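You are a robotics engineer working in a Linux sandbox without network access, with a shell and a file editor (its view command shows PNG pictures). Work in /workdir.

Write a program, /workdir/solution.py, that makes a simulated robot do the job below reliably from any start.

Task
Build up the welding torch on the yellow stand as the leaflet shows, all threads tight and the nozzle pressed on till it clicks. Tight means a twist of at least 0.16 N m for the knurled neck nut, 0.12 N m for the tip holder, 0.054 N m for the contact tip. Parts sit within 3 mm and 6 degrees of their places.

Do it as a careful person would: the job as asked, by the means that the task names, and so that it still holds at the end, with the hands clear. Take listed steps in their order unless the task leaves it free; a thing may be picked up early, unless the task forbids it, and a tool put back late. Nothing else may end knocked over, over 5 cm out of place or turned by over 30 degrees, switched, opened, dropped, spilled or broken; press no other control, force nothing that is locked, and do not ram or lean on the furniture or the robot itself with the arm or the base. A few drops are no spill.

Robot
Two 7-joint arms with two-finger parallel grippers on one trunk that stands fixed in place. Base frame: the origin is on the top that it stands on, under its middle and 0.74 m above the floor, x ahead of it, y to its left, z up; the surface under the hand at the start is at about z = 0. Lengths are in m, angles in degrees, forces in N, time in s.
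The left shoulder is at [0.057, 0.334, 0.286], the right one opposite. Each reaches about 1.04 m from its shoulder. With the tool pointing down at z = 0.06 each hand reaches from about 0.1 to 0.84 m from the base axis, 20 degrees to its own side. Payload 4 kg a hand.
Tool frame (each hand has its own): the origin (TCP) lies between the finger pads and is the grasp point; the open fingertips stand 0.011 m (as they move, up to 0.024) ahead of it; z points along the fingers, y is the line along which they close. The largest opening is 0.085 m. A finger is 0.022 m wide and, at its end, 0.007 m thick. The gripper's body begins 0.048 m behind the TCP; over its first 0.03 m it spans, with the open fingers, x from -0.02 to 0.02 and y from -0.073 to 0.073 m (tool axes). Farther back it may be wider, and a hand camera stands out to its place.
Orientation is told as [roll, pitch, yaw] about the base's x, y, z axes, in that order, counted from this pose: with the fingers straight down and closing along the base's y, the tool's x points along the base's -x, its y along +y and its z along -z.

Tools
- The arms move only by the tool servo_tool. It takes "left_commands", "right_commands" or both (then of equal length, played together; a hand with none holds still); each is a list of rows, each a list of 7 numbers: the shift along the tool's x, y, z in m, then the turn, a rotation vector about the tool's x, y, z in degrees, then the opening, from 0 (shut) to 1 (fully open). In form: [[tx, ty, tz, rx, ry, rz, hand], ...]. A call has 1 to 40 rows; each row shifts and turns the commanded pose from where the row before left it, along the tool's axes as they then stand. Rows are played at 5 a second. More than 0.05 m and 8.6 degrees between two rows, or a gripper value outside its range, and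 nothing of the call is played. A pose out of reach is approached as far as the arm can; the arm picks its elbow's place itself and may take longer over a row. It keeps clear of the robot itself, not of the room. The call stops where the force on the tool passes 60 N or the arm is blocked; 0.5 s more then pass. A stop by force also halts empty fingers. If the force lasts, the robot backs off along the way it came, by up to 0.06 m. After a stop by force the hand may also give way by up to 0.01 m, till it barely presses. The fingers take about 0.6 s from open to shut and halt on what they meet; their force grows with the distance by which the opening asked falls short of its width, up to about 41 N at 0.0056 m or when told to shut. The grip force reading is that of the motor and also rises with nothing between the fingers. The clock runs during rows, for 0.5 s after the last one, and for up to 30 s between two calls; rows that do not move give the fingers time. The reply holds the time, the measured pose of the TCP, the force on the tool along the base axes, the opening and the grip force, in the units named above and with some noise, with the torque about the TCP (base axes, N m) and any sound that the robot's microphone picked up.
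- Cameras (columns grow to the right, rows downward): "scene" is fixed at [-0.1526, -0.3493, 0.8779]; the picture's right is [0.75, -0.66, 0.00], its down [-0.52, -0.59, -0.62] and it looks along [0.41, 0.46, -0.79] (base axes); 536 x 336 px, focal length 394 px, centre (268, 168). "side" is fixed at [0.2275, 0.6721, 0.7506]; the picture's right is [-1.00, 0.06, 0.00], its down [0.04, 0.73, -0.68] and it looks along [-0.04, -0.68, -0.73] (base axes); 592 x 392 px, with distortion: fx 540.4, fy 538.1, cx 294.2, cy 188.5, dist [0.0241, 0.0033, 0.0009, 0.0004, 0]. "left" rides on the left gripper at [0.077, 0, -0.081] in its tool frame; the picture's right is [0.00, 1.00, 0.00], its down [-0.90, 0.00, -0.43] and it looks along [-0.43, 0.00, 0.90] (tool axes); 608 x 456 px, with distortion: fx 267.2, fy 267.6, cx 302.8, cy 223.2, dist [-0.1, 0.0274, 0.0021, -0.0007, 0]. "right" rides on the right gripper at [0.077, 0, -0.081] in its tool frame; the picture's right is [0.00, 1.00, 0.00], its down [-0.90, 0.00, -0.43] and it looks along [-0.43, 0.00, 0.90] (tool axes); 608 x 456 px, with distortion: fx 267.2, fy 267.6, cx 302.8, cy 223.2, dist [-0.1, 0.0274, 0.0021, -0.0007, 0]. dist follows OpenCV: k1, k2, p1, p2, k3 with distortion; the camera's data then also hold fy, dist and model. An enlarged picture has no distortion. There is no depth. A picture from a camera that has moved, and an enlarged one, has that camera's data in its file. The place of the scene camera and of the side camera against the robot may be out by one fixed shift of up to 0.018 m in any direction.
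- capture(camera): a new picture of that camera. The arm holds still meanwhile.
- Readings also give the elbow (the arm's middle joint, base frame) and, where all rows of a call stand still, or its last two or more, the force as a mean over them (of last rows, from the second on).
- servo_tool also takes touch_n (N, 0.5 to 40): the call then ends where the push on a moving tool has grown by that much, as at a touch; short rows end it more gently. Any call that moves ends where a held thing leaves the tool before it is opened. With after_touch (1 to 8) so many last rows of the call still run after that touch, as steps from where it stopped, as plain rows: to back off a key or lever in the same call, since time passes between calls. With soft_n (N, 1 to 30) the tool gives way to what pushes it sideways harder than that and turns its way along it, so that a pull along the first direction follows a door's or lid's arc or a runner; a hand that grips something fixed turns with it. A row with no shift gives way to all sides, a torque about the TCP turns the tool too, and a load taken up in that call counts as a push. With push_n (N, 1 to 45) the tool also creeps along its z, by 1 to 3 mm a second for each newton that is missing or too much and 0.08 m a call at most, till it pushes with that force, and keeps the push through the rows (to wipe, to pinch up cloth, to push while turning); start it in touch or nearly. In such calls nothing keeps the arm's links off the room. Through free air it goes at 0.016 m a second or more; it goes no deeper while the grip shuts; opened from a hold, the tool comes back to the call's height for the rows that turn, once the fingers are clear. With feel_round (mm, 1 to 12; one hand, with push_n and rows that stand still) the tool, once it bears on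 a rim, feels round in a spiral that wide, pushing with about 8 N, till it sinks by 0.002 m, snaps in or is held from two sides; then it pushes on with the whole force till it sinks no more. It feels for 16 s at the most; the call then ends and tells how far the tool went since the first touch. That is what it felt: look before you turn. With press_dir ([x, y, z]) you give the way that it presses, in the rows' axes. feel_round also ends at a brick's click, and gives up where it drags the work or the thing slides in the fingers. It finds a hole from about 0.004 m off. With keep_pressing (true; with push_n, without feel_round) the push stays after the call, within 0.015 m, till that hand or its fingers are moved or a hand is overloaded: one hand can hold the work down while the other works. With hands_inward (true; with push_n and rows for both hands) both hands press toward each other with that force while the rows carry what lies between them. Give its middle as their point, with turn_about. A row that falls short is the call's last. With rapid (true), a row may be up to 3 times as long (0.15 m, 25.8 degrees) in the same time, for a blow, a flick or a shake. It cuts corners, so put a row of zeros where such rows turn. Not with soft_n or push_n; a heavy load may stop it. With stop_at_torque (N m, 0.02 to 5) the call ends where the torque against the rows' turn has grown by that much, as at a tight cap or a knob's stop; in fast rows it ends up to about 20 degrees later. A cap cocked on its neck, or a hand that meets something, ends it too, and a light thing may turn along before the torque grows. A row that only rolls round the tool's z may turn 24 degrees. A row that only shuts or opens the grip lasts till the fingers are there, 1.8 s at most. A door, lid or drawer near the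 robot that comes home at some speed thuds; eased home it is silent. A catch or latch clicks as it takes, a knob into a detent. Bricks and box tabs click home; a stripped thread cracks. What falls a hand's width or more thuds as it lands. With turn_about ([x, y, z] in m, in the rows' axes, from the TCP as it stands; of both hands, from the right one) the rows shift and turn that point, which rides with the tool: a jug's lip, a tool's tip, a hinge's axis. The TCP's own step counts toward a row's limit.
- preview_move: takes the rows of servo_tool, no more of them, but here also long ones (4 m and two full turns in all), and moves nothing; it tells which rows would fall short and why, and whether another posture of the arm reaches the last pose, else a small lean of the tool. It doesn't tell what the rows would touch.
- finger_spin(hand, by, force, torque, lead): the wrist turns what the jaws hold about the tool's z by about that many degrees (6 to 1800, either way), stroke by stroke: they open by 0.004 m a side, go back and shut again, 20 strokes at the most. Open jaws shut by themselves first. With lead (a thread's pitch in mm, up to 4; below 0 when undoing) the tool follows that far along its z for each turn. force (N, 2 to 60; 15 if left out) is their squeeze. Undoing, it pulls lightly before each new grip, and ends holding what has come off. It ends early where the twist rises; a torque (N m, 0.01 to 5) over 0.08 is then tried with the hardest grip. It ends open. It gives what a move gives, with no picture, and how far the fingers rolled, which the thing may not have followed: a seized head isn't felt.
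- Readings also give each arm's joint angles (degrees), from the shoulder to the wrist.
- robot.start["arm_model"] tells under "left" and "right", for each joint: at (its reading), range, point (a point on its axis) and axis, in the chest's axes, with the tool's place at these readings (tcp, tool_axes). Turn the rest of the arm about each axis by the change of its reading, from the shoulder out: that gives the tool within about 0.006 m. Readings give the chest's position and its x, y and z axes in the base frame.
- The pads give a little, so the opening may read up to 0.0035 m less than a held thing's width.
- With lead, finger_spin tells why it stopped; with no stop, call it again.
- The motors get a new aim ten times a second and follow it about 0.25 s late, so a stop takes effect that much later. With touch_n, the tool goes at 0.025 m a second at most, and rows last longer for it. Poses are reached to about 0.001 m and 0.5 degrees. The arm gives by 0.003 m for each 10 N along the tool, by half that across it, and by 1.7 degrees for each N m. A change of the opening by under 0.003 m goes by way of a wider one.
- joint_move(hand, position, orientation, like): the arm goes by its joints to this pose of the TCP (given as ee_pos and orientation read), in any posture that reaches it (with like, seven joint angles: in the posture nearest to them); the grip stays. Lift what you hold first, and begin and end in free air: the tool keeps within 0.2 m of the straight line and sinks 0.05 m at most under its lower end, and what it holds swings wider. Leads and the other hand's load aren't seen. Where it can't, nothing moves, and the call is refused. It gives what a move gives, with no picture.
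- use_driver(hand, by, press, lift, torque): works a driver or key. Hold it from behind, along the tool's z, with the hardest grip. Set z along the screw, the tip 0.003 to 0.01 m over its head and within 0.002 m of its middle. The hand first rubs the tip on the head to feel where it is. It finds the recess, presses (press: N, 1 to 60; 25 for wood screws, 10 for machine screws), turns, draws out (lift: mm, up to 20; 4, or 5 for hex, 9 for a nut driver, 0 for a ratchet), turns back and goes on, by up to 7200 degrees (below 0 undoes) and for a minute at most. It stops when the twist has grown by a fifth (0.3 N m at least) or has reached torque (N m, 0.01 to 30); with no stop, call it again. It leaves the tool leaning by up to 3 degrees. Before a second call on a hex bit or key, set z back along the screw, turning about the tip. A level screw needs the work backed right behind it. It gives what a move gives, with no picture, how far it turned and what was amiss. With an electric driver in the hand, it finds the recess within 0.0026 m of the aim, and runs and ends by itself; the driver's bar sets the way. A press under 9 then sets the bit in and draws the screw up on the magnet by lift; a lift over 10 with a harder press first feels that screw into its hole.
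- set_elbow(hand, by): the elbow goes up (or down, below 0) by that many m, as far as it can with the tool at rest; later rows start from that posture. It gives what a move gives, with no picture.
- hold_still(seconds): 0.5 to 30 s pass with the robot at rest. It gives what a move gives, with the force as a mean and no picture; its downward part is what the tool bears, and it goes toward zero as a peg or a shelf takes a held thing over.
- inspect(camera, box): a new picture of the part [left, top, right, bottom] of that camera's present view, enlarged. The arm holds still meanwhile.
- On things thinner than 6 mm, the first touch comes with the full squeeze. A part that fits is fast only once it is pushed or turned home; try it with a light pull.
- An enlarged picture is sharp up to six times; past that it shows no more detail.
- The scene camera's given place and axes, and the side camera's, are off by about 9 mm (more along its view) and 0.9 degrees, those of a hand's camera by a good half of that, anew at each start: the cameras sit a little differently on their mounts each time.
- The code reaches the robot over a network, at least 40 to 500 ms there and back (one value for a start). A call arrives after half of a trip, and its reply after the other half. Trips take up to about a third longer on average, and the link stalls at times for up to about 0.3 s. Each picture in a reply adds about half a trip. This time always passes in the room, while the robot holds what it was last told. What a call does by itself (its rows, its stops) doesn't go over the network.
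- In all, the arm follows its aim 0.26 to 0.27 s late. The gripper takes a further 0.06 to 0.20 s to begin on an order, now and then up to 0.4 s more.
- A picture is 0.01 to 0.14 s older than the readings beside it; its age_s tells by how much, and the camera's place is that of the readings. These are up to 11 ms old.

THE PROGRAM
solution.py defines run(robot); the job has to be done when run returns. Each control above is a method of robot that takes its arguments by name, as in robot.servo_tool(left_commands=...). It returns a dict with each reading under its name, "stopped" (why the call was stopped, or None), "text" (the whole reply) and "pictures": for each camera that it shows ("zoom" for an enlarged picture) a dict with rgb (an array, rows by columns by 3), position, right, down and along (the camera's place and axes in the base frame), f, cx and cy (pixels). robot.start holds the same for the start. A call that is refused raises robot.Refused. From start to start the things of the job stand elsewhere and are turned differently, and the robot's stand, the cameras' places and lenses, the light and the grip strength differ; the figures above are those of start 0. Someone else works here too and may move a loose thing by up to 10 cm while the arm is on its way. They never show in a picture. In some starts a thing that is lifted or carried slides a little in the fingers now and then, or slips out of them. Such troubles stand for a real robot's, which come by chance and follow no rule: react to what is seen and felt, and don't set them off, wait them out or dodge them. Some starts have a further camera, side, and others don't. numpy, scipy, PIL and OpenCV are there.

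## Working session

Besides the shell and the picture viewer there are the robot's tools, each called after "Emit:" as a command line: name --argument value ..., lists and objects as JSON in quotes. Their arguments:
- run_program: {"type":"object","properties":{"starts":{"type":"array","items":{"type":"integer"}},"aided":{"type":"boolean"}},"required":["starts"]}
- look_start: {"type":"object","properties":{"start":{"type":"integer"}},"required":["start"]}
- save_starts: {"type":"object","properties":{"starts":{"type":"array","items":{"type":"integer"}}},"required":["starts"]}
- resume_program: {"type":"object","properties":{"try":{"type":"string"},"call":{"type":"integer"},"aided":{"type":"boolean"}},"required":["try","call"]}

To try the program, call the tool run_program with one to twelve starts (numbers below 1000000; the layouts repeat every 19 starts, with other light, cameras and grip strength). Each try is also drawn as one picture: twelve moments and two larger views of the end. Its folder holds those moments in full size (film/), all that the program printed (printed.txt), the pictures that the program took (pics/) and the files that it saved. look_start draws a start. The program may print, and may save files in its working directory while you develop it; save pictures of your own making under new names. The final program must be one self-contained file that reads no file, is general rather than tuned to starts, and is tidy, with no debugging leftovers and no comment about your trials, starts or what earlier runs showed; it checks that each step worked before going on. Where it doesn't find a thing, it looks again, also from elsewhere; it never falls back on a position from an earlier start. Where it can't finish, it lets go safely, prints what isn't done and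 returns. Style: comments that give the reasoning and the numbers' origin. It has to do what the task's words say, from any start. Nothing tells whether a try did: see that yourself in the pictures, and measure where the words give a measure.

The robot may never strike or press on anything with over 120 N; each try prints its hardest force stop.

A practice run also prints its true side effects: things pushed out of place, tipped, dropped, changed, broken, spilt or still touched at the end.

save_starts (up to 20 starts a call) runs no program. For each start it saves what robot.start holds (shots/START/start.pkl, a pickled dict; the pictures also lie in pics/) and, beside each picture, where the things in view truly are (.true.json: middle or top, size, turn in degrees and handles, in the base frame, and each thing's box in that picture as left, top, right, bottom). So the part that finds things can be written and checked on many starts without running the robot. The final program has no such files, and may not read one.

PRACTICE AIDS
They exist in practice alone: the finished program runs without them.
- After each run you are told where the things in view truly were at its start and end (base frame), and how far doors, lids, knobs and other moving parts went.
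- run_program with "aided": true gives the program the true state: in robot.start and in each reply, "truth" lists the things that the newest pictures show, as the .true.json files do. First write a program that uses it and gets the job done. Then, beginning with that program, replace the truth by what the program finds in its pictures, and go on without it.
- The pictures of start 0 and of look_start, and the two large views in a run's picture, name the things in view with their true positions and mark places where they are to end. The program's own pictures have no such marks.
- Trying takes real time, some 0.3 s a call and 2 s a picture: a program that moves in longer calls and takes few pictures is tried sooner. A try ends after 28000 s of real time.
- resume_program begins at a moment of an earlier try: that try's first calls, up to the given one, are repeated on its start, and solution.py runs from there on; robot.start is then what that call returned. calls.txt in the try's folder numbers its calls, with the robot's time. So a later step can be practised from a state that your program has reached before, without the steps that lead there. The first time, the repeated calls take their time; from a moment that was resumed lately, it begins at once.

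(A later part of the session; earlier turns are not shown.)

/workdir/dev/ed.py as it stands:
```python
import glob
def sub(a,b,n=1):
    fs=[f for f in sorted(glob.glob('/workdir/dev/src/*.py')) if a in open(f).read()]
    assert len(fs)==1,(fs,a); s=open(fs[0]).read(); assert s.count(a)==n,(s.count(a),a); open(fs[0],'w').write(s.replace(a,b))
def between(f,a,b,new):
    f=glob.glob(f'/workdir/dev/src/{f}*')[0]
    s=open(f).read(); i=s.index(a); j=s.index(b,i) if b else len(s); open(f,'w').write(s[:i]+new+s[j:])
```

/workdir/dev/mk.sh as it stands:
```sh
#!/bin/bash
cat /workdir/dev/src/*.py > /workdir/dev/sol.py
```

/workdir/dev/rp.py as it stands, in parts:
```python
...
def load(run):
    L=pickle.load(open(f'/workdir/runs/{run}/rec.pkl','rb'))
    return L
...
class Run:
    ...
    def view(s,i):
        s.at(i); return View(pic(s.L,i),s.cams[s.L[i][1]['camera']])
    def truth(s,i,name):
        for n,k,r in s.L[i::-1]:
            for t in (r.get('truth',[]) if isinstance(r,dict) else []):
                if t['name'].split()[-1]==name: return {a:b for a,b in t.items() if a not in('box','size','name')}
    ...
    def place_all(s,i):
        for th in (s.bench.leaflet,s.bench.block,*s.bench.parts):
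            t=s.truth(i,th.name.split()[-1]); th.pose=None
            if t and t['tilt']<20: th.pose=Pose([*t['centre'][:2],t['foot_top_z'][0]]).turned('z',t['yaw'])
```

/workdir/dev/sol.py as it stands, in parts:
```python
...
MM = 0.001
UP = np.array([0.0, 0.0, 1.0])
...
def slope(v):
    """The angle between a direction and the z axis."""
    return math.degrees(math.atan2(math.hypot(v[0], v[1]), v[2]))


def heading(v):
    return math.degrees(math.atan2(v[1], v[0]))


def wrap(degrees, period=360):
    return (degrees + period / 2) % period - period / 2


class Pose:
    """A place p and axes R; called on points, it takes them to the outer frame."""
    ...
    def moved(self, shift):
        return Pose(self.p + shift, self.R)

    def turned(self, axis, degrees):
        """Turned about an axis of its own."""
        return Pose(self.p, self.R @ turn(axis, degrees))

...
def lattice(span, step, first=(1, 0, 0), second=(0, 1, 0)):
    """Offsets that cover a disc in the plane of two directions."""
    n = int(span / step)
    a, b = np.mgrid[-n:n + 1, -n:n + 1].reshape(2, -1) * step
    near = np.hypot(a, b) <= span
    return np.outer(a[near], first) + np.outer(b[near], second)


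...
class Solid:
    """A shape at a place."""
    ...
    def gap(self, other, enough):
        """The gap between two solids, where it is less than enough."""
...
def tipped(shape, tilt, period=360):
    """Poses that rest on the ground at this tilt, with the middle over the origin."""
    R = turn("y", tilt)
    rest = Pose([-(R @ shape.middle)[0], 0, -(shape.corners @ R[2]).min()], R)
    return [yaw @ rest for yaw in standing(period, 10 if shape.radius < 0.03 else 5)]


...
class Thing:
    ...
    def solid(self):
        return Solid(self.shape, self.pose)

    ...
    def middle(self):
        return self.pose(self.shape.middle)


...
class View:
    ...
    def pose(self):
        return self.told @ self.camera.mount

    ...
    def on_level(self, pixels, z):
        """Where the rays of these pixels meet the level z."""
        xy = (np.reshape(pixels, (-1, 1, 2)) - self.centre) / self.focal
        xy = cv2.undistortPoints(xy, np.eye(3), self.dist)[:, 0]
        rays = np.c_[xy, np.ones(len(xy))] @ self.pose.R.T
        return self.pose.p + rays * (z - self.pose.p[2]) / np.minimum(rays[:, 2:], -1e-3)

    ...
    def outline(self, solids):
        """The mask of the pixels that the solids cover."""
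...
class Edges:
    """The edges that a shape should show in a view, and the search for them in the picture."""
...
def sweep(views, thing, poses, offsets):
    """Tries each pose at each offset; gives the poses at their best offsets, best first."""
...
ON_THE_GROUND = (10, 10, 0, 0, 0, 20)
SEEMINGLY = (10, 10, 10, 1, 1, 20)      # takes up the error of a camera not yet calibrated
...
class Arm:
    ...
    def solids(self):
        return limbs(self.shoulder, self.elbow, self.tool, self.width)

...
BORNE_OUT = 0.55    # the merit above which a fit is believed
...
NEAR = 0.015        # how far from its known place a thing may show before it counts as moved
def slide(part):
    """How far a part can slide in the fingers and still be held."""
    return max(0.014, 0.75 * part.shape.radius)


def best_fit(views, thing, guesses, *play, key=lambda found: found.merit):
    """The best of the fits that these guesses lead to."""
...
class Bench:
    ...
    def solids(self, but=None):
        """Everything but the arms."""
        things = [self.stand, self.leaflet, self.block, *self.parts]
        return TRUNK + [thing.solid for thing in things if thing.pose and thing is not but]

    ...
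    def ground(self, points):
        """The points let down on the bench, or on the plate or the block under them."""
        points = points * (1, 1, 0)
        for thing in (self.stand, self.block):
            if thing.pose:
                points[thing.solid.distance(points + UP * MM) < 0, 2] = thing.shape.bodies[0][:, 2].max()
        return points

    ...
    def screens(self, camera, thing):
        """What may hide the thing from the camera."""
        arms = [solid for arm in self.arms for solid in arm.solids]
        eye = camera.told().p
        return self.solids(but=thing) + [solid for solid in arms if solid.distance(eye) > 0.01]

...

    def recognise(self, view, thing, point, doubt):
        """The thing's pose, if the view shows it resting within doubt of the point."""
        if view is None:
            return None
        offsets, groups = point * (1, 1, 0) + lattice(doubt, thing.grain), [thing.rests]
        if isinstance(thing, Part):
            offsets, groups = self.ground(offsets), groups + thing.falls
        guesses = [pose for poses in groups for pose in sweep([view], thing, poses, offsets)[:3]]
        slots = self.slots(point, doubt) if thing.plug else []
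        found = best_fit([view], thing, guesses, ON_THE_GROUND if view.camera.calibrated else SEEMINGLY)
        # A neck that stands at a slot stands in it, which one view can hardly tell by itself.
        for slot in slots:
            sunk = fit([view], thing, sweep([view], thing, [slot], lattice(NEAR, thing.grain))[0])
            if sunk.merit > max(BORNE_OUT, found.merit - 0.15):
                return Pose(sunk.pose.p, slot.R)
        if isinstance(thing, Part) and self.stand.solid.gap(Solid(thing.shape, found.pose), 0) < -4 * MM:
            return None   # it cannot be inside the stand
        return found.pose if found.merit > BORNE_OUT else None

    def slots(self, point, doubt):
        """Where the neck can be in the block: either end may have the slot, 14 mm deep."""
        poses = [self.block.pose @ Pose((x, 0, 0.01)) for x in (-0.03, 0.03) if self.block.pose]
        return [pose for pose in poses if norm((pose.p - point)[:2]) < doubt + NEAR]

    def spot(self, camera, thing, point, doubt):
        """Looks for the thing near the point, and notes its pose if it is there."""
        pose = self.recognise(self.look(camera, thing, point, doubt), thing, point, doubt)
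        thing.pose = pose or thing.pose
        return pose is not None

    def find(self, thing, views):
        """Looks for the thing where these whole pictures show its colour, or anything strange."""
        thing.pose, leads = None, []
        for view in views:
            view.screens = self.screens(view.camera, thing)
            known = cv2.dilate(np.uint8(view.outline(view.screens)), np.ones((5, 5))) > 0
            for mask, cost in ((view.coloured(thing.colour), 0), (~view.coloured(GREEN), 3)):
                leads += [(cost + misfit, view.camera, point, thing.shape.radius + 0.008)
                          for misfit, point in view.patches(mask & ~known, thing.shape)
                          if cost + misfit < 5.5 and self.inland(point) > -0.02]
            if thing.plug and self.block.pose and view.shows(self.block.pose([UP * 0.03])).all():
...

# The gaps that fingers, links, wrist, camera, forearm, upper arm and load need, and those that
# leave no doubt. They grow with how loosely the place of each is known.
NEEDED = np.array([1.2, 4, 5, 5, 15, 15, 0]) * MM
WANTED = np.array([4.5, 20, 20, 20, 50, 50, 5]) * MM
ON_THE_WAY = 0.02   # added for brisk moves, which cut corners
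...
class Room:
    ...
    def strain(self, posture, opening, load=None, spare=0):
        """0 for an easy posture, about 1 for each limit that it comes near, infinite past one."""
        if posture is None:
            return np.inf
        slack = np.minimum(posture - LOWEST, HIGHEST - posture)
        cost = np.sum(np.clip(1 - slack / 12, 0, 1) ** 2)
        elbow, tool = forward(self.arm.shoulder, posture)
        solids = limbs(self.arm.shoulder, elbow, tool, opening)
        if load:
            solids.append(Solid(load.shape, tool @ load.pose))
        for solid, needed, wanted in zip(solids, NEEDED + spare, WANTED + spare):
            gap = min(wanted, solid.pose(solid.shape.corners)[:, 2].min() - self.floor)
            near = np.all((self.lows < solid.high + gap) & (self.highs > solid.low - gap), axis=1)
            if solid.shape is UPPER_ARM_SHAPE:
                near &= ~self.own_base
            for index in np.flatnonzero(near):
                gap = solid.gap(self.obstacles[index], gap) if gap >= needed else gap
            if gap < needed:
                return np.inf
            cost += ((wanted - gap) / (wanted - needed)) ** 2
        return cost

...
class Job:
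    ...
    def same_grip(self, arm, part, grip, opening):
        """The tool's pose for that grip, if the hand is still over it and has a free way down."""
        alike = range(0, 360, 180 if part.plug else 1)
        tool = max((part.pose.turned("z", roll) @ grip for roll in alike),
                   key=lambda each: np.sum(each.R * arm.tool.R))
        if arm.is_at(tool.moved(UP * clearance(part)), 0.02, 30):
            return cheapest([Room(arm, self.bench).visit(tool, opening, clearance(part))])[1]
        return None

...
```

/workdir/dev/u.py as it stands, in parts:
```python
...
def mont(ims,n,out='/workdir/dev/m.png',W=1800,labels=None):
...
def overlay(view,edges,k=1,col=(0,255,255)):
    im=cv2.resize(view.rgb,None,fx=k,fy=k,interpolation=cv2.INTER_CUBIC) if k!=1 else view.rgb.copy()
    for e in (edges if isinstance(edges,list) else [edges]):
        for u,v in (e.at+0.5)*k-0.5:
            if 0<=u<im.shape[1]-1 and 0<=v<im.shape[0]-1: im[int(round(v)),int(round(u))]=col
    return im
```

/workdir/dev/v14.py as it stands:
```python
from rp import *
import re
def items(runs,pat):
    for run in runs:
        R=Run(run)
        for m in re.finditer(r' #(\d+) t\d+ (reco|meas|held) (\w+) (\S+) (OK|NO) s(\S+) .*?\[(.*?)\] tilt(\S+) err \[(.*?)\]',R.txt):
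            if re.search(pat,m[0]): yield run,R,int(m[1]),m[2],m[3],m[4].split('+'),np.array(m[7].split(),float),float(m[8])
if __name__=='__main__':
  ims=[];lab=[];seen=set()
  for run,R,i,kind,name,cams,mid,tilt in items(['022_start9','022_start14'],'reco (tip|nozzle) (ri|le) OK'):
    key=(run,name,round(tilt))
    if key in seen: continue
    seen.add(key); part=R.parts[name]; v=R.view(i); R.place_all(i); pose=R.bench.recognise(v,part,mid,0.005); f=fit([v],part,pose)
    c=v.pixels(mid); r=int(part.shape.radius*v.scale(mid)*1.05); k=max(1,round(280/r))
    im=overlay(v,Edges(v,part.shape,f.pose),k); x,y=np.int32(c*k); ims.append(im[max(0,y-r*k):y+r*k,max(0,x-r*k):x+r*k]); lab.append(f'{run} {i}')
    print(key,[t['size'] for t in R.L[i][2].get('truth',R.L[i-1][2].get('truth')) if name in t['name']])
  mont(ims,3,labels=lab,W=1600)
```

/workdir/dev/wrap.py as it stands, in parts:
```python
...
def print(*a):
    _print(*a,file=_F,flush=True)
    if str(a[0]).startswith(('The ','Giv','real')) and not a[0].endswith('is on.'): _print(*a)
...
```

```bash
cd /workdir/runs; sed -n 36,72p 028_start2/log.txt | cut -c1-170; echo; grep -n -B8 -A22 "closed to 0" 028_start6/log.txt | cut -c1-170
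```

```text
 #87 t177 reco block ri OK s0.81 sh1.00 c0.83 alt0.00 [ 0.6597 -0.1077  0.012 ] tilt0.0 err [0.7 0.3 0. ] T0 0.2s
 #88 t177 reco neck ri NO s0.45 sh1.00 c0.49 alt0.27 [ 0.6771 -0.1047  0.0337] tilt92.0 err [-69.9 -18.7  11.7] T110 0.4s
 #89 t177 reco neck le NO s0.56 sh1.00 c0.32 alt0.04 [ 0.6695 -0.1172  0.0343] tilt92.0 err [-77.5 -31.2  12.3] T110 0.4s
 #90 t177 reco neck sc NO s0.58 sh1.00 c0.25 alt0.17 [ 0.6573 -0.0932  0.034 ] tilt92.0 err [-89.7  -7.2  12. ] T110 0.5s
 #91 t177 reco neck le NO s0.00 sh0.00 c0.00 alt0.00 [0.5678 0.3023 0.055 ] tilt0.0 err [-179.2  388.3   33. ] T110 1.1s
 #92 t177 reco neck sc NO s0.27 sh0.74 c0.00 alt0.00 [0.7102 0.4537 0.055 ] tilt0.0 err [-36.8 539.7  33. ] T110 1.3s
 #93 t177 reco neck sc NO s0.47 sh0.96 c0.19 alt0.32 [ 0.7131 -0.1309  0.055 ] tilt0.0 err [-33.9 -44.9  33. ] T110 1.3s
 #94 t177 reco neck sc NO s0.36 sh0.53 c0.00 alt0.00 [-0.2138  0.2441  0.055 ] tilt0.0 err [-960.8  330.1   33. ] T110 1.4s
 #95 t177 reco neck le NO s0.29 sh0.47 c0.21 alt0.30 [ 0.7593 -0.0939  0.0097] tilt92.0 err [ 12.3  -7.9 -12.3] T110 1.4s
 #96 t177 reco neck sc NO s0.11 sh0.45 c0.12 alt0.00 [0.158  0.5    0.0097] tilt92.0 err [-589.   586.   -12.3] T110 1.2s
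 #97 t177 reco neck le NO s0.61 sh0.25 c0.91 alt0.40 [ 0.4357 -0.1294  0.0195] tilt92.0 err [-311.3  -43.4   -2.5] T110 2.2s
 #98 t177 reco neck ri NO s0.54 sh1.00 c0.86 alt0.43 [ 0.4363 -0.0802  0.0194] tilt92.0 err [-310.7    5.8   -2.6] T110 2.0s
 #99 t177 reco neck le NO s0.32 sh1.00 c0.16 alt0.33 [ 0.6813 -0.0532  0.055 ] tilt0.0 err [-65.7  32.8  33. ] T110 2.0s
 #100 t177 reco neck ri NO s0.30 sh0.94 c0.28 alt0.24 [ 0.6803 -0.1163  0.065 ] tilt0.0 err [-66.7 -30.3  43. ] T110 1.7s
 #104 t212 reco neck le NO s0.44 sh1.00 c0.23 alt0.38 [ 0.6579 -0.0931  0.0337] tilt92.0 err [-89.1  -7.1  11.7] T110 0.4s
 #105 t212 reco neck le NO s0.46 sh1.00 c0.52 alt0.33 [ 0.7051 -0.0936  0.079 ] tilt0.0 err [-41.9  -7.6  57. ] T110 1.1s
 #106 t212 reco neck le NO s0.40 sh0.94 c0.98 alt0.44 [ 0.4262 -0.0918  0.0191] tilt92.0 err [-320.8   -5.8   -2.9] T110 2.1s
 #107 t212 reco neck le NO s0.42 sh1.00 c0.52 alt0.23 [ 0.7035 -0.0939  0.079 ] tilt0.0 err [-43.5  -7.9  57. ] T110 1.9s
 #112 t234 reco neck ri NO s0.52 sh1.00 c0.27 alt0.27 [ 0.657  -0.1032  0.0337] tilt92.0 err [-90.  -17.2  11.7] T110 0.4s
 #113 t234 reco neck ri NO s0.15 sh0.49 c0.00 alt0.00 [ 0.3912 -0.4038  0.055 ] tilt0.0 err [-355.8 -317.8   33. ] T110 1.2s
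 #114 t234 reco neck ri OK s0.65 sh0.41 c0.20 alt0.47 [ 0.7449 -0.0873  0.0097] tilt92.0 err [ -2.1  -1.3 -12.3] T110 1.2s
PLAN torch neck right lean 100 [ 0.7351 -0.0898  0.0291] q [20. 66. 47. -1. 59.  6.]
 #116 t244 reco block ri OK s0.77 sh0.96 c0.84 alt0.00 [ 0.6591 -0.108   0.012 ] tilt0.0 err [0.1 0.  0. ] T0 0.1s
 #117 t244 reco neck ri OK s0.59 sh0.49 c0.17 alt0.30 [ 0.7458 -0.085   0.0097] tilt92.0 err [ -1.2   1.  -12.3] T110 0.2s
 #124 t264 held neck ri+sc OK s0.66 sh0.90 c0.19 alt0.00 [0.3112 0.0715 0.1577] tilt111.6 err [0.2 0.5 3.7] T112 1.7s
The torch neck: there is no place to set the torch neck down.
 #128 t273 held neck ri+sc OK s0.62 sh1.00 c0.20 alt0.00 [0.3103 0.0709 0.1566] tilt111.6 err [ 0.3 -0.1  3.6] T112 1.8s
 #131 t277 held neck ri+sc OK s0.62 sh1.00 c0.20 alt0.00 [0.3101 0.0694 0.1577] tilt111.4 err [ 0.1 -0.6  3.7] T112 1.7s
   #134 t290 servo r [0.3074, 0.0608, 0.0377] F [0.2, -0.1, 0.0] T [0.06, -0.05, -0.07] w 0.0169 row 6: TOUCH
PLAN torch neck left lean 70 [0.3108 0.0637 0.0463] q [-17.  49. 109. -43.  58. -42.]
 #141 t312 reco neck le OK s0.62 sh0.52 c0.11 alt0.12 [0.3054 0.0775 0.0097] tilt92.0 err [ 2.4  0.5 -0.3] T92 0.5s
PLAN torch neck left lean -70 [0.2971 0.0667 0.03  ] q [-29.  38. 125. -49.  30. 144.]
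 #143 t321 reco neck le OK s0.63 sh1.00 c0.22 alt0.32 [0.3045 0.0769 0.0097] tilt92.0 err [ 1.5 -0.1 -0.3] T92 0.4s
PLAN torch neck left lean -70 [0.3042 0.0764 0.0295] q [-27.  38. 126. -51.  29. 145.]
 #145 t325 reco neck le OK s0.62 sh1.00 c0.18 alt0.30 [0.3004 0.0786 0.0097] tilt92.0 err [-2.6  1.6 -0.3] T92 0.3s
PLAN torch neck left lean -70 [0.3001 0.0781 0.0295] q [-27.  38. 125. -47.  30. 145.]
 #147 t329 reco neck le OK s0.64 sh1.00 c0.21 alt0.35 [0.3047 0.0763 0.0097] tilt92.0 err [ 1.7 -0.7 -0.3] T92 0.4s

44- #152 t402 reco insulator ri OK s0.57 sh1.00 c0.91 alt0.43 [0.3226 0.2838 0.007 ] tilt0.0 err [-0.4 -0.2  0. ] T0 0.2s
45- #159 t417 held insulator ri+sc OK s0.57 sh0.77 c0.55 alt0.00 [ 0.2416 -0.1388  0.2316] tilt0.1 err [-0.4 -0.8 -0.4] T0 0.9s
46-   #163 t430 servo r [0.24, -0.1389, 0.2001] F [-0.5, -1.2, -0.4] T [0.01, -0.04, 0.0] w 0.0204 row 21: TOUCH
47- #167 t434 meas insulator ri+sc OK s0.65 sh0.97 c0.74 alt0.00 [ 0.2399 -0.1394  0.1791] tilt2.0 err [-0.1 -0.4  0.1] T0 0.8s
48-The insulator is on.
49-PLAN tip holder right lean -10 [ 0.3134 -0.2262  0.0401] q [ 22.  32. 129.   0.  29.   0.]
50- #169 t440 reco tip ri OK s0.76 sh1.00 c0.90 alt0.42 [ 0.3427 -0.2767  0.016 ] tilt0.0 err [-0.3 -0.7  0. ] T0 0.2s
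51- #170 t440 reco holder ri OK s0.71 sh1.00 c0.86 alt0.39 [ 0.3086 -0.2274  0.014 ] tilt0.0 err [-0.4  0.6  0. ] T0 0.3s
52:The tip holder: the fingers closed to 0 mm, which is not its width.
53- #177 t454 meas insulator ri+si OK s0.61 sh0.97 c0.75 alt0.00 [ 0.2405 -0.1385  0.1795] tilt1.1 err [0.5 0.5 0.5] T0 0.7s
54-PLAN tip holder right lean -10 [ 0.3127 -0.2281  0.0401] q [ 17.  32. 130.  10.  27.  18.]
55- #179 t460 reco tip ri OK s0.68 sh1.00 c0.88 alt0.31 [ 0.3433 -0.2765  0.016 ] tilt0.0 err [ 0.3 -0.5  0. ] T0 0.2s
56- #180 t460 reco holder ri NO s0.07 sh1.00 c0.01 alt0.00 [ 0.2996 -0.2136  0.014 ] tilt180.0 err [-86.4 -24.6   0. ] T0 0.3s
57- #182 t464 reco tip ri OK s0.72 sh1.00 c0.72 alt0.34 [ 0.3432 -0.2762  0.016 ] tilt0.0 err [ 0.2 -0.2  0. ] T0 0.1s
58- #183 t464 reco holder ri NO s0.02 sh1.00 c0.00 alt0.00 [ 0.323  -0.2248  0.014 ] tilt0.0 err [-63.  -35.8   0. ] T0 0.3s
59- #185 t464 reco holder ri OK s0.57 sh1.00 c0.90 alt0.47 [ 0.3863 -0.1884  0.014 ] tilt0.0 err [0.3 0.6 0. ] T0 0.4s
60-PLAN tip holder right lean 0 [ 0.3863 -0.1884  0.0386] q [ 23.  33. 123.   0.  23. -37.]
61- #187 t470 reco tip ri OK s0.84 sh1.00 c0.92 alt0.52 [ 0.3421 -0.2774  0.016 ] tilt0.0 err [-0.9 -1.4  0. ] T0 0.2s
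62- #188 t470 reco holder ri OK s0.59 sh1.00 c0.88 alt0.32 [ 0.3856 -0.1888  0.014 ] tilt0.0 err [-0.4  0.2  0. ] T0 0.3s
63- #195 t485 held holder ri+sc OK s0.68 sh0.76 c0.58 alt0.00 [ 0.239  -0.1386  0.2358] tilt0.1 err [-1.  -0.6 -0.2] T0 0.8s
64-   #199 t494 servo r [0.2441, -0.1391, 0.2318] F [0.2, 0.0, -0.2] T [0.02, -0.01, 0.01] w 0.012 row 6: TOUCH
65-   #201 t498 servo r [0.2403, -0.1396, 0.2297] F [0.0, 0.0, 0.2] T [0.02, 0.02, -0.02] w 0.012 row 4: TOUCH
66- #205 t502 meas holder ri+sc OK s0.70 sh1.00 c0.83 alt0.00 [ 0.2396 -0.1401  0.2044] tilt0.0 err [-0.4 -0.1 -0.6] T0 0.7s
67-STROKES right lean -10 z 0.2190 arc 300
68-   #232 t624 servo r [0.2425, -0.1438, 0.2144] F [0.1, -0.2, -0.1] T [0.0, -0.04, 0.0] w 0.016 row 14: the torque grew by the amount asked
69-The tip holder holds a twist of 0.16 N m.
70- #240 t640 meas holder ri+si OK s0.75 sh0.89 c0.73 alt0.00 [ 0.24   -0.1402  0.1995] tilt0.5 err [ 0.  -0.2 -0.5] T0 0.7s
71-The tip holder is on.
72-PLAN gas diffuser left lean 0 [ 0.2046 -0.2622  0.0284] q [-76.  57.  68.   0.  55.  -2.]
73- #246 t672 reco diffuser le OK s0.70 sh1.00 c0.60 alt0.42 [ 0.2046 -0.2646  0.007 ] tilt0.0 err [-0.4  0.4  0. ] T0 0.1s
74- #253 t686 held diffuser le+si OK s0.65 sh0.84 c0.24 alt0.37 [ 0.2414 -0.1396  0.2475] tilt0.1 err [0.4 0.4 0.5] T0 0.7s
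```

```bash
cd /workdir/runs; grep -v "reco.* NO " 028_start9/log.txt | sed -n '18,$p' | cut -c1-170 | grep -v STROKES | head -100
```

```text
PLAN torch neck right lean 30 [ 0.8363 -0.1165  0.0807] q [ 19.  62.  52. -17.  38.  32.]
 #71 t118 reco block ri OK s0.87 sh1.00 c0.90 alt0.00 [ 0.8049 -0.1119  0.012 ] tilt0.0 err [-0.1  0.1  0. ] T0 0.1s
 #72 t118 reco tip ri OK s0.69 sh1.00 c0.90 alt0.35 [ 0.8513 -0.0659  0.005 ] tilt90.0 err [-0.7  1.1 -0. ] T90 0.2s
 #73 t118 reco neck ri OK s0.71 sh1.00 c0.35 alt0.19 [ 0.8353 -0.1126  0.065 ] tilt0.0 err [0.3 0.4 0. ] T0 0.2s
   #78 t136 servo r [0.5343, -0.1118, 0.223] F [1.1, -0.1, 0.6] T [-0.01, 0.01, 0.02] w 0.0 heard: thud row 16: the held thing left the tool
The torch neck: it slipped out of the fingers.
 #82 t140 meas neck ri+le NO s0.32 sh1.00 c0.70 alt0.00 [ 0.5404 -0.1102  0.1448] tilt0.4 err [-92.6 -10.2  89.8] T0 1.0s
 #87 t152 meas neck sc NO s0.71 sh0.23 c0.41 alt0.00 [ 0.5396 -0.1102  0.1377] tilt0.9 err [-93.4 -10.2  82.7] T0 1.2s
 #89 t152 meas neck sc NO s0.39 sh0.64 c0.13 alt0.00 [ 0.5414 -0.0972  0.1469] tilt12.8 err [-91.6   2.8  91.9] T0 1.3s
 #95 t158 reco block ri OK s0.83 sh0.81 c0.80 alt0.00 [ 0.8049 -0.114   0.012 ] tilt0.0 err [-0.1 -2.   0. ] T0 0.2s
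 #126 t218 reco neck le OK s0.65 sh1.00 c0.36 alt0.58 [ 0.6363 -0.0993  0.055 ] tilt0.0 err [3.3 0.7 0. ] T0 1.3s
PLAN torch neck left lean 10 [ 0.6354 -0.0988  0.07  ] q [-37.  62.  49.   1.  59.  -8.]
 #128 t232 reco holder le OK s0.64 sh1.00 c0.86 alt0.48 [ 0.6053 -0.1922  0.014 ] tilt0.0 err [ 0.3 -0.2  0. ] T0 0.2s
 #129 t232 reco neck le OK s0.62 sh1.00 c0.32 alt0.23 [ 0.6328 -0.0999  0.055 ] tilt0.0 err [-0.2  0.1  0. ] T0 0.2s
 #136 t248 held neck le+sc OK s0.70 sh1.00 c0.31 alt0.39 [ 0.5398 -0.1093  0.2091] tilt0.4 err [-1.2 -0.3  0.1] T1 2.0s
 #139 t251 held neck le+sc OK s0.68 sh0.97 c0.31 alt0.00 [ 0.5407 -0.1103  0.2074] tilt0.3 err [-0.3 -0.3  0.4] T0 2.0s
   #143 t262 servo l [0.5397, -0.1092, 0.1585] F [1.5, -1.8, -2.7] T [-0.04, -0.07, -0.02] w 0.0169 row 12: TOUCH
 #147 t266 meas neck le+sc OK s0.73 sh0.88 c0.61 alt0.00 [ 0.5395 -0.1098  0.1368] tilt0.3 err [-0.5  0.2 -1.2] T0 0.9s
The torch neck is on.
PLAN knurled neck nut left lean -30 [ 0.2967 -0.1081  0.0274] q [-67.  64.  59.   9.  85.  16.]
 #149 t276 reco insulator le OK s0.63 sh0.80 c0.85 alt0.39 [ 0.3425 -0.0082  0.007 ] tilt0.0 err [ 0.5 -0.2  0. ] T0 0.2s
 #150 t276 reco nozzle le OK s0.98 sh0.56 c0.88 alt0.57 [ 0.2072 -0.0304  0.0335] tilt0.0 err [-0.8 -0.4 -0.5] T0 0.2s
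 #151 t276 reco nut le OK s0.65 sh1.00 c0.73 alt0.31 [ 0.2968 -0.0996  0.0095] tilt0.0 err [-0.2 -0.6 -0.5] T0 0.2s
   #156 t290 servo l [0.4597, -0.1277, 0.2254] F [0.0, 1.1, 1.7] T [0.0, 0.04, -0.01] w 0.0003 heard: thud row 13: the held thing left the tool
The knurled neck nut: it slipped out of the fingers.
 #160 t293 meas nut le+sc NO s0.27 sh0.90 c0.13 alt0.00 [ 0.5405 -0.1097  0.0951] tilt1.4 err [156.5  38.3  85.1] T0 1.2s
 #165 t302 meas nut le+sc NO s0.27 sh0.90 c0.13 alt0.00 [ 0.5398 -0.1098  0.095 ] tilt0.9 err [155.8  38.2  85. ] T0 1.2s
 #167 t302 meas nut le+sc NO s0.14 sh0.98 c0.01 alt0.00 [ 0.5398 -0.1096  0.1723] tilt0.4 err [155.8  38.4 162.3] T0 1.1s
 #169 t302 meas neck le+sc OK s0.72 sh0.78 c0.26 alt0.00 [ 0.5394 -0.1098  0.1368] tilt0.4 err [-0.6  0.2 -1.2] T0 0.7s
 #175 t309 reco block ri OK s0.84 sh0.81 c0.80 alt0.00 [ 0.8047 -0.1128  0.012 ] tilt0.0 err [-0.3 -0.8  0. ] T0 0.2s
 #177 t309 reco nut le OK s0.71 sh1.00 c0.30 alt0.48 [ 0.3838 -0.1466  0.0095] tilt0.0 err [-0.2  1.4 -0.5] T0 0.5s
PLAN knurled neck nut right lean -30 [ 0.3933 -0.1496  0.0274] q [16. 50. 96. 18. 61. 20.]
 #179 t321 reco nut ri OK s0.68 sh1.00 c0.78 alt0.39 [ 0.3858 -0.1475  0.0095] tilt0.0 err [ 1.8  0.5 -0.5] T0 0.2s
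 #186 t335 held nut ri+le OK s0.57 sh0.93 c0.96 alt0.00 [ 0.5392 -0.1086  0.2304] tilt0.2 err [ 0.2  0.4 -0.6] T0 1.1s
   #191 t353 servo r [0.5448, -0.1184, 0.125] F [0.6, -1.0, -1.1] T [-0.01, -0.02, -0.03] w 0.0365 row 20: TOUCH
   #194 t358 servo r [0.5453, -0.119, 0.1223] F [0.0, -0.4, 0.7] T [0.05, 0.03, 0.0] w 0.0365 row 3: TOUCH
   #197 t363 servo r [0.5455, -0.119, 0.1222] F [0.5, 0.6, -0.5] T [0.07, 0.02, -0.05] w 0.0365 row 3: TOUCH
   #200 t369 servo r [0.5453, -0.1191, 0.1222] F [1.0, -0.3, -0.2] T [0.07, -0.02, 0.0] w 0.0365 row 3: TOUCH
   #203 t374 servo r [0.5452, -0.1191, 0.1221] F [2.4, 2.3, -1.0] T [0.09, -0.03, -0.07] w 0.0365 row 3: TOUCH
 #208 t380 meas nut ri+le OK s0.61 sh0.87 c0.63 alt0.00 [ 0.5398 -0.11    0.1009] tilt0.9 err [-0.2 -0.  -1.1] T0 0.9s
   #230 t479 servo r [0.5508, -0.1059, 0.1151] F [-0.4, 0.0, 0.7] T [-0.04, -0.03, -0.12] w 0.037 row 5: the torque grew by the amount asked
The knurled neck nut holds a twist of 0.21 N m.
 #238 t493 meas nut ri+sc OK s0.70 sh0.90 c0.38 alt0.00 [ 0.5393 -0.11    0.097 ] tilt0.3 err [-0.7 -0.  -1. ] T0 0.9s
The knurled neck nut is on.
PLAN insulator right lean 0 [ 0.3425 -0.0082  0.0303] q [  49.   40.  110.    0.   31. -131.]
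 #240 t498 reco insulator ri OK s0.62 sh1.00 c0.89 alt0.40 [ 0.3417 -0.0086  0.007 ] tilt0.0 err [-0.3 -0.6  0. ] T0 0.2s
 #247 t511 held insulator ri+sc OK s0.63 sh0.82 c0.70 alt0.00 [ 0.5386 -0.1103  0.2278] tilt0.3 err [-0.4 -0.3  0.8] T0 0.9s
 #250 t513 held insulator ri+sc OK s0.61 sh0.82 c0.59 alt0.00 [ 0.539  -0.1101  0.2266] tilt0.1 err [-0.  -0.1  0.6] T0 0.8s
   #254 t523 servo r [0.5399, -0.1096, 0.202] F [-0.2, 0.0, 1.0] T [0.04, 0.01, 0.03] w 0.0208 row 21: TOUCH
 #258 t526 meas insulator ri+sc OK s0.72 sh1.00 c0.75 alt0.00 [ 0.5396 -0.1098  0.1793] tilt1.9 err [-0.4  0.2  0.3] T0 0.7s
The insulator is on.
PLAN tip holder right lean 0 [ 0.6053 -0.1922  0.0386] q [ 14.  50.  80.   0.  49. -61.]
 #260 t532 reco holder ri OK s0.70 sh1.00 c0.88 alt0.34 [ 0.6052 -0.1913  0.014 ] tilt0.0 err [0.2 0.7 0. ] T0 0.3s
 #267 t546 held holder ri+sc OK s0.67 sh0.79 c0.63 alt0.00 [ 0.5393 -0.1104  0.234 ] tilt0.0 err [-0.7 -0.4 -0. ] T0 0.8s
   #271 t553 servo r [0.5431, -0.1076, 0.2341] F [0.6, 0.7, 0.6] T [-0.01, 0.0, 0.04] w 0.0122 row 6: TOUCH
   #273 t557 servo r [0.5404, -0.11, 0.2318] F [0.0, -0.4, 0.3] T [0.02, 0.0, 0.0] w 0.0122 row 6: TOUCH
 #277 t561 meas holder ri+sc OK s0.76 sh1.00 c0.82 alt0.00 [ 0.5393 -0.1104  0.2047] tilt0.2 err [-0.7 -0.4 -0.3] T0 0.6s
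   #311 t702 servo l [0.54, -0.1097, 0.2122] F [-0.7, 0.0, -0.4] T [-0.02, -0.04, -0.02] w 0.016 row 4: the torque grew by the amount asked
The tip holder holds a twist of 0.17 N m.
 #320 t712 meas holder le+sc OK s0.67 sh0.88 c0.70 alt0.00 [ 0.5401 -0.1103  0.1995] tilt1.4 err [ 0.1 -0.3 -0.5] T0 0.6s
The tip holder is on.
PLAN gas diffuser left lean -10 [ 0.3871 -0.3096  0.028 ] q [ -59.   69.   39.  -10.   67. -115.]
 #322 t719 reco diffuser le OK s0.72 sh1.00 c0.51 alt0.33 [ 0.3863 -0.313   0.007 ] tilt0.0 err [0.3 0.  0. ] T0 0.1s
 #329 t732 held diffuser le+sc OK s0.61 sh0.87 c0.11 alt0.00 [ 0.5422 -0.1114  0.2491] tilt0.3 err [0.2 0.6 0.1] T1 0.6s
   #333 t739 servo l [0.5394, -0.1072, 0.2418] F [-0.3, 0.1, -1.2] T [0.03, 0.01, 0.01] w 0.0184 row 6: TOUCH
 #338 t746 meas diffuser le+sc OK s0.61 sh1.00 c0.50 alt0.00 [ 0.5406 -0.1103  0.2046] tilt0.8 err [ 0.6 -0.3 -0.4] T0 0.5s
The gas diffuser is on.
PLAN contact tip left lean -40 [ 0.8391 -0.0528  0.0257] q [-19.  72.  55. -74.  22.  91.]
 #341 t763 reco block le OK s0.78 sh0.53 c0.70 alt0.00 [ 0.8052 -0.1127  0.012 ] tilt0.0 err [ 0.2 -0.7  0. ] T0 0.1s
 #342 t763 reco tip le OK s0.70 sh1.00 c0.86 alt0.40 [ 0.8511 -0.0665  0.005 ] tilt90.0 err [-0.9  0.5  0. ] T90 0.2s
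PLAN contact tip NONE
 #344 t781 reco block le OK s0.73 sh0.72 c0.88 alt0.00 [ 0.8052 -0.1126  0.012 ] tilt0.0 err [ 0.2 -0.6  0. ] T0 0.1s
 #345 t781 reco tip le OK s0.66 sh1.00 c0.80 alt0.35 [ 0.8515 -0.0668  0.005 ] tilt90.0 err [-0.5  0.2  0. ] T90 0.2s
PLAN contact tip NONE
 #357 t829 reco block ri OK s0.79 sh0.92 c0.90 alt0.00 [ 0.7856 -0.1344  0.012 ] tilt0.0 err [-0.4  0.6  0. ] T0 0.1s
 #358 t829 reco tip ri OK s0.67 sh1.00 c0.89 alt0.41 [ 0.8516 -0.0663  0.005 ] tilt90.0 err [-0.4  0.7 -0. ] T90 0.2s
PLAN contact tip left lean -40 [ 0.8393 -0.0533  0.0257] q [-19.  72.  55. -74.  21.  91.]
 #363 t854 reco block le OK s0.86 sh0.61 c0.69 alt0.00 [ 0.7861 -0.135   0.012 ] tilt0.0 err [0.1 0.  0. ] T0 0.1s
 #364 t854 reco tip le OK s0.67 sh1.00 c0.82 alt0.38 [ 0.8513 -0.0663  0.005 ] tilt90.0 err [-0.7  0.7  0. ] T90 0.2s
 #372 t874 held tip le+sc OK s0.48 sh0.93 c0.52 alt0.00 [ 0.5405 -0.1115  0.2567] tilt0.3 err [ 0.5 -0.5  0.7] T5 0.6s
   #376 t882 servo l [0.5217, -0.1025, 0.2489] F [-0.9, -0.3, 1.1] T [0.03, -0.02, 0.02] w 0.0099 row 7: TOUCH
   #378 t885 servo l [0.5194, -0.1053, 0.2473] F [-0.4, 0.1, 0.4] T [-0.05, -0.04, 0.0] w 0.0099 row 6: TOUCH
 #382 t888 meas tip le+sc OK s0.77 sh0.87 c0.85 alt0.00 [ 0.5388 -0.1092  0.2283] tilt1.1 err [-1.2  0.8  0.3] T0 0.6s
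The contact tip holds a twist of 0.10 N m.
 #424 t1042 meas tip ri+le OK s0.70 sh0.94 c0.83 alt0.00 [ 0.5399 -0.1105  0.2239] tilt0.5 err [-0.1 -0.5 -0.1] T0 0.5s
The contact tip is on.
PLAN gas nozzle right lean 10 [ 0.2082 -0.0303  0.0296] q [  56.   36.  123.   17.   28. -141.]
 #426 t1052 reco nozzle ri OK s0.76 sh1.00 c0.67 alt0.28 [ 0.2073 -0.0303  0.0335] tilt0.0 err [-0.7 -0.3 -0.5] T0 0.2s
 #433 t1069 held nozzle ri+sc OK s0.50 sh0.96 c0.72 alt0.00 [ 0.5396 -0.1106  0.2871] tilt11.2 err [-2.4  1.4  3.1] T6 0.9s
 #436 t1073 held nozzle ri+sc OK s0.47 sh0.96 c0.74 alt0.00 [ 0.5397 -0.1107  0.3127] tilt0.2 err [-2.3  1.3  0.7] T7 0.9s
   #440 t1081 servo r [0.5343, -0.1077, 0.2753] F [-0.6, -0.4, -0.4] T [-0.01, 0.02, 0.0] w 0.0265 row 3: TOUCH
   #443 t1087 servo r [0.5354, -0.1096, 0.2748] F [-0.2, -0.8, 1.2] T [0.03, 0.01, 0.02] w 0.0265 row 3: TOUCH
   #446 t1092 servo r [0.5354, -0.1071, 0.2748] F [0.4, -0.1, 1.1] T [-0.02, 0.0, 0.05] w 0.0265 row 3: TOUCH
   #449 t1098 servo r [0.5348, -0.1096, 0.2737] F [0.4, -0.5, -1.0] T [-0.01, 0.0, 0.0] w 0.0265 row 3: TOUCH
   #452 t1103 servo r [0.5337, -0.1094, 0.2719] F [0.0, 0.2, -0.5] T [0.0, -0.02, 0.01] w 0.0264 row 3: TOUCH
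   #455 t1109 servo r [0.5361, -0.1082, 0.2719] F [0.2, -0.1, 1.7] T [0.01, 0.03, -0.04] w 0.0264 row 3: TOUCH
   #458 t1117 servo r [0.5332, -0.1078, 0.2466] F [0.4, 0.2, -1.7] T [0.03, 0.02, 0.0] w 0.0264 row 19: TOUCH
 #463 t1124 meas nozzle ri+le OK s0.81 sh1.00 c0.64 alt0.00 [ 0.5394 -0.109   0.2135] tilt0.4 err [-0.6  1.   0.5] T1 0.6s
   #466 t1135 servo r [0.5407, -0.1097, 0.2661] F [0.3, -0.5, 0.7] T [0.01, 0.01, -0.01] w 0.0095 heard: snap row 22: TOUCH
 #470 t1139 meas nozzle ri+le OK s0.78 sh1.00 c0.68 alt0.00 [ 0.5401 -0.1096  0.2086] tilt0.6 err [0.1 0.4 0.6] T0 0.6s
```

```bash
cd /workdir/dev; cat rp.py v20.py v21.py
```

```text
"""Helpers to read a recorded run."""
from u import *
def load(run):
    L=pickle.load(open(f'/workdir/runs/{run}/rec.pkl','rb'))
    return L
def dec(r):
    r=dict(r); r['pictures']={c:{**p,'rgb':cv2.imdecode(p['rgb'],1)} for c,p in r.get('pictures',{}).items()}; return r
def pic(L,i):
    return list(dec(L[i][2])['pictures'].values())[0]
import re,sol
from sol import *
class Run:
    def __init__(s,name):
        s.L=load(name); s.start=dec(s.L[0][2]); s.txt=''.join(open(f).read() for f in glob.glob(f'/workdir/runs/{name}/[lp]*.txt'))
        s.arms={n:Arm(s,n) for n in('left','right')}; s.bench=Bench(s,list(s.arms.values())); s.cams={c.name:c for c in s.bench.cameras}
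        num=lambda t:np.array([float(x) for x in t.split()])
        m=re.search(r'CAL \[(.*?)\] (\S+)',s.txt)
        if m: s.bench.stand.pose=Pose(num(m[1])).turned('z',float(m[2]))
        for n,a,b in re.findall(r'\n    (left|right|scene|side) \[(.*?)\] \[(.*?)\]',s.txt):
            s.cams[n].mount=Pose(num(a)*MM,rotation(np.radians(num(b)))); s.cams[n].calibrated=True
        s.parts={p.name.split()[-1]:p for p in s.bench.parts}
    def at(s,i):
        for n,k,r in s.L[:i+1]:
            if isinstance(r,dict) and 'left_ee_pos' in r:
                last=r
        for a in s.arms.values(): a.read(last)
    def view(s,i):
        s.at(i); return View(pic(s.L,i),s.cams[s.L[i][1]['camera']])
    def truth(s,i,name):
        for n,k,r in s.L[i::-1]:
            for t in (r.get('truth',[]) if isinstance(r,dict) else []):
                if t['name'].split()[-1]==name: return {a:b for a,b in t.items() if a not in('box','size','name')}
    def calls(s,a,b):
        for i in range(a,b):
            n,k,r=s.L[i]; h=k.get('hand') or ('left' if 'left_commands' in k else 'right')
            print(i,n[:7],{x[:7]:(y if 'commands' not in x else len(y)) for x,y in k.items() if x not in('position','orientation','like')},*([r['time'],r[h+'_ee_pos'],r[h+'_orientation'],r[h+'_wrist_force'],r[h+'_torque'],r[h+'_width'],r['stopped'] and r['stopped'][:30],r.get('heard','')] if isinstance(r,dict) and 'left_ee_pos' in r else []))
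    def place_all(s,i):
        for th in (s.bench.leaflet,s.bench.block,*s.bench.parts):
            t=s.truth(i,th.name.split()[-1]); th.pose=None
            if t and t['tilt']<20: th.pose=Pose([*t['centre'][:2],t['foot_top_z'][0]]).turned('z',t['yaw'])
"""regression of recognise / measure_on_torch on recorded pictures: python v20.py PREFIX [kind]"""
from v14 import *
import os,sys,collections
runs=sorted(os.path.basename(os.path.dirname(p)) for p in glob.glob('/workdir/runs/%s*/rec.pkl'%sys.argv[1]))
F=[]; _f=sol.fit
def fit(v,th,*a,**k):
    f=_f(v,th,*a,**k)
    if th.name!='plug': F.append(f)
    return f
sol.fit=fit
POS=collections.defaultdict(list); NEG=collections.defaultdict(list); ERR=collections.defaultdict(list)
for run,R,i,kind,name,cams,mid,tilt in items(runs,sys.argv[2] if len(sys.argv)>2 else 'reco|meas'):
    if name not in R.parts: continue
    t=R.truth(i,name); part=R.parts[name]; R.at(i); R.place_all(i); B=R.bench; part.pose=None
    views=[R.view(j) for j in range(i-len(cams)+1,i+1)]
    for v in views: v.screens=[s for s in B.screens(v.camera,part) if v.outline([s]).any()]
    del F[:]; tag=f'{run[1:3]}/{run[9:]}#{i}'
    if kind=='reco':
        there=norm(mid-t['centre'])<0.02; pose=B.recognise(views[0],part,mid,0.015); m=max(f.merit for f in F)
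    else:
        if any(a.holds(part.band) and norm(a.tool.p-t['centre'])<0.05 for a in R.arms.values()) or norm((mid-B.stand.pose.p)[:2])>0.02: continue
        there=norm((B.stand.pose.p-t['centre'])[:2])<0.01; B.close_ups=lambda *a:views
        pose=B.measure_on_torch(part,B.on_torch(t['foot_top_z'][0]+0.001 if there else part.rest).turned('z',(t['yaw']-heading(B.stand.pose.R[:,0]))*there)); m=max(f.form for f in F)
    (POS if there else NEG)[kind,name].append((round(m,2),tag))
    if there and pose:
        e=(pose(part.shape.middle)-t['centre'])*1e3; ERR[kind,name].append(e)
        if abs(slope(pose.axis)-t['tilt'])>20: print('WRONG TILT',tag,name,slope(pose.axis),t['tilt'])
f=lambda L:' '.join(f'{m}@{t}' for m,t in L)
for k in sorted(POS):
    e=np.array(ERR[k]); print(*k,len(POS[k]),'med',np.median([m for m,t in POS[k]]).round(2),'low',f(sorted(POS[k])[:3]),'| neg',len(NEG[k]),f(sorted(NEG[k])[-2:]),'| err',np.median(abs(e),0).round(1),'z',e[:,2].min().round(1),e[:,2].max().round(1))
"""python v21.py 22/14#68:tip ... : pictures with the true pose overlaid"""
from rp import *
import sys
ims=[];lab=[]
for a in sys.argv[1:]:
    b,s,i,name=re.match(r'(\d+)/(\d+)#(\d+):(\w+)',a).groups(); i=int(i); R=Run(f'0{b}_start{s}'); v=R.view(i); t=R.truth(i,name); part=R.parts[name]; im=v.rgb
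    if t:
        R.place_all(i); v.screens=[s for s in R.bench.screens(v.camera,part) if v.outline([s]).any()]
        if part.pose: e=Edges(v,part.shape,part.pose); im=overlay(v,e); print(a,round(e.share,2),t)
    ims.append(im); lab.append(a)
mont(ims,3,labels=lab,W=1500)
```

```bash
cd /workdir/dev; export OMP_NUM_THREADS=1 OPENBLAS_NUM_THREADS=1; cp -r src src_bak_2115
cat > p2.py <<'E'
from ed import *
sub('''    return max(0.014, 0.75 * part.shape.radius)''','''    return float(np.clip(0.65 * part.shape.high[2], 0.014, 0.043))''')
sub('''        alike = range(0, 360, 180 if part.plug else 1)
''','''        alike = [roll for roll in range(360) if not part.plug or abs(wrap(roll, 180)) < 12]
''')
sub('''# The gaps that fingers, links, wrist, camera, forearm, upper arm and load need, and those that
# leave no doubt. They grow with how loosely the place of each is known.
NEEDED = np.array([1.2, 4, 5, 5, 15, 15, 0]) * MM
WANTED = np.array([4.5, 20, 20, 20, 50, 50, 5]) * MM''','''# The gaps that fingers, links, wrist, camera, forearm, upper arm and load (as it is, and after a
# slide) need, and those that leave no doubt. They grow with how loosely each place is known.
NEEDED = np.array([1.2, 4, 5, 5, 15, 15, 0, -12]) * MM
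WANTED = np.array([4.5, 20, 20, 20, 50, 50, 5, 0]) * MM''')
sub('''            solids.append(Solid(load.shape, tool @ load.pose))
''','''            drops = (0, slide(load)) if spare >= ON_THE_WAY else (0,)
            solids += [Solid(load.shape, (tool @ load.pose).moved(-UP * drop)) for drop in drops]
''')
between('60','    def recognise(','    def slots(','''    def recognise(self, view, thing, point, doubt):
        """The thing's pose, if the view shows it resting within doubt of the point."""
        if view is None:
            return None
        offsets, groups = point * (1, 1, 0) + lattice(doubt, thing.grain), [thing.rests]
        if isinstance(thing, Part):
            offsets, groups = self.ground(offsets), groups + thing.falls
        guesses = [pose for poses in groups for pose in sweep([view], thing, poses, offsets)[:3]]
        if isinstance(thing, Part):
            guesses += [pose for guess in guesses for pose in self.propped(view, thing, guess)]
        found = best_fit([view], thing, guesses, ON_THE_GROUND if view.camera.calibrated else SEEMINGLY,
                         key=lambda found: found.merit * self.has_room(thing, found.pose))
        # A neck that stands at a slot stands in it, which one view can hardly tell by itself.
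        merit = found.merit * self.has_room(thing, found.pose)
        for slot in self.slots(point, doubt) if thing.plug else []:
            sunk = fit([view], thing, sweep([view], thing, [slot], lattice(NEAR, thing.grain))[0])
            if sunk.merit > max(BORNE_OUT, merit - 0.15):
                return Pose(sunk.pose.p, slot.R)
        return found.pose if merit > BORNE_OUT else None

    def has_room(self, thing, pose, overlap=4 * MM):
        """False for a part that would be inside the stand, the block or the leaflet at that pose."""
        return not isinstance(thing, Part) or all(
            other.solid.gap(Solid(thing.shape, pose), 0) > -overlap
            for other in (self.stand, self.block, self.leaflet) if other.pose)

    def propped(self, view, part, pose):
        """Where a part has no room to lie as it seems to, the poses in which it would lean there."""
        if not 45 < slope(pose.axis) < 135 or self.has_room(part, pose):
            return
        eye, ray = view.pose.p, pose(part.shape.middle) - view.pose.p
        for way in (1, -1):
            for lean in range(3, 60, 3):
                rest = Pose().turned("z", heading(pose.axis)) @ tipped(part.shape, part.tilts[0] + way * lean, 1)[0]
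                rest = rest.moved((eye + ray * (rest(part.shape.middle) - eye)[2] / ray[2]) * (1, 1, 0))
                corners = rest(part.shape.corners)
                rest = rest.moved(UP * self.ground(corners[corners[:, 2] < MM])[:, 2].max())
                if self.has_room(part, rest, MM):
                    yield rest
                    break

''')
E
python p2.py; ./mk.sh; cat v14.py | head -30
cat > v24.py <<'E'
"""re-run recognise on recorded looks: python v24.py RUN name i j ..."""
from rp import *
import sys,time
R=Run(sys.argv[1]); name=sys.argv[2]; part=R.parts[name]; B=R.bench; ims=[];lab=[]
F=[]; _f=sol.fit
def fit(v,th,*a,**k):
    f=_f(v,th,*a,**k)
    if th.name!='plug': F.append(f)
    return f
sol.fit=fit
for i in map(int,sys.argv[3:]):
    t=R.truth(i,name); v=R.view(i); R.place_all(i); part.pose=None; v.screens=[s for s in B.screens(v.camera,part) if v.outline([s]).any()]
    c=v.on_level(v.size/2,part.shape.middle[2])[0]; del F[:]; t0=time.time()
    P=B.recognise(v,part,c,part.shape.radius+0.008); f=max(F,key=lambda f:f.merit*B.has_room(part,f.pose))
    print(i,v.camera.name,P is not None,f'm{f.merit:.2f} s{f.support:.2f} sh{f.share:.2f}',((f.pose(part.shape.middle)-t['centre'])*1e3).round(1),round(slope(f.pose.axis)),t['tilt'],'lead off',((c-t['centre'])*1e3).round(),f'{time.time()-t0:.1f}s')
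    ims.append(overlay(v,Edges(v,part.shape,f.pose))); lab.append(str(i))
mont(ims,4,labels=lab,W=1600)
E
python v24.py 028_start2 neck 88 89 90 93 95 99 100 104 105 107 114 117
```

```text
from rp import *
import re
def items(runs,pat):
    for run in runs:
        R=Run(run)
        for m in re.finditer(r' #(\d+) t\d+ (reco|meas|held) (\w+) (\S+) (OK|NO) s(\S+) .*?\[(.*?)\] tilt(\S+) err \[(.*?)\]',R.txt):
            if re.search(pat,m[0]): yield run,R,int(m[1]),m[2],m[3],m[4].split('+'),np.array(m[7].split(),float),float(m[8])
if __name__=='__main__':
  ims=[];lab=[];seen=set()
  for run,R,i,kind,name,cams,mid,tilt in items(['022_start9','022_start14'],'reco (tip|nozzle) (ri|le) OK'):
    key=(run,name,round(tilt))
    if key in seen: continue
    seen.add(key); part=R.parts[name]; v=R.view(i); R.place_all(i); pose=R.bench.recognise(v,part,mid,0.005); f=fit([v],part,pose)
    c=v.pixels(mid); r=int(part.shape.radius*v.scale(mid)*1.05); k=max(1,round(280/r))
    im=overlay(v,Edges(v,part.shape,f.pose),k); x,y=np.int32(c*k); ims.append(im[max(0,y-r*k):y+r*k,max(0,x-r*k):x+r*k]); lab.append(f'{run} {i}')
    print(key,[t['size'] for t in R.L[i][2].get('truth',R.L[i-1][2].get('truth')) if name in t['name']])
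  mont(ims,3,labels=lab,W=1600)
88 right False m0.27 s0.25 sh1.00 [-81.3 -35.9  57. ] 0 110 lead off [-79. -14.  33.] 2.0s
89 left False m0.31 s0.30 sh1.00 [-72.1 -40.   11.7] 92 110 lead off [-83. -29.  33.] 1.8s
90 scene False m0.35 s0.34 sh1.00 [-87.9  -7.8  11.7] 92 110 lead off [-90. -16.  33.] 2.1s
93 scene False m0.49 s0.48 sh1.00 [3.8 1.4 0.1] 110 110 lead off [-39.  42.  33.] 2.1s
95 left False m0.31 s0.30 sh1.00 [-67.   33.7  33. ] 0 110 lead off [-104.   24.   33.] 2.1s
99 left False m0.41 s0.40 sh1.00 [-78.  -32.7  11.7] 92 110 lead off [-115.   -1.   33.] 2.1s
100 right False m0.32 s0.30 sh1.00 [-81.4 -35.9  57. ] 0 110 lead off [-92. -22.  33.] 1.9s
104 left False m0.40 s0.35 sh1.00 [-43.8  -9.7  57. ] 0 110 lead off [-88. -22.  33.] 1.7s
105 left True m0.66 s0.64 sh1.00 [-0.5  1.8  0.1] 110 110 lead off [ 9.  2. 33.] 1.9s
107 left False m0.46 s0.42 sh1.00 [-43.5  -7.1  57. ] 0 110 lead off [-86. -23.  33.] 2.0s
114 right True m0.67 s0.66 sh1.00 [-0.1 -1.   0.1] 110 110 lead off [10.  3. 33.] 2.8s
117 right False m0.41 s0.39 sh1.00 [-3.8  0.8  2.7] 113 110 lead off [ 9.  2. 33.] 2.0s
```

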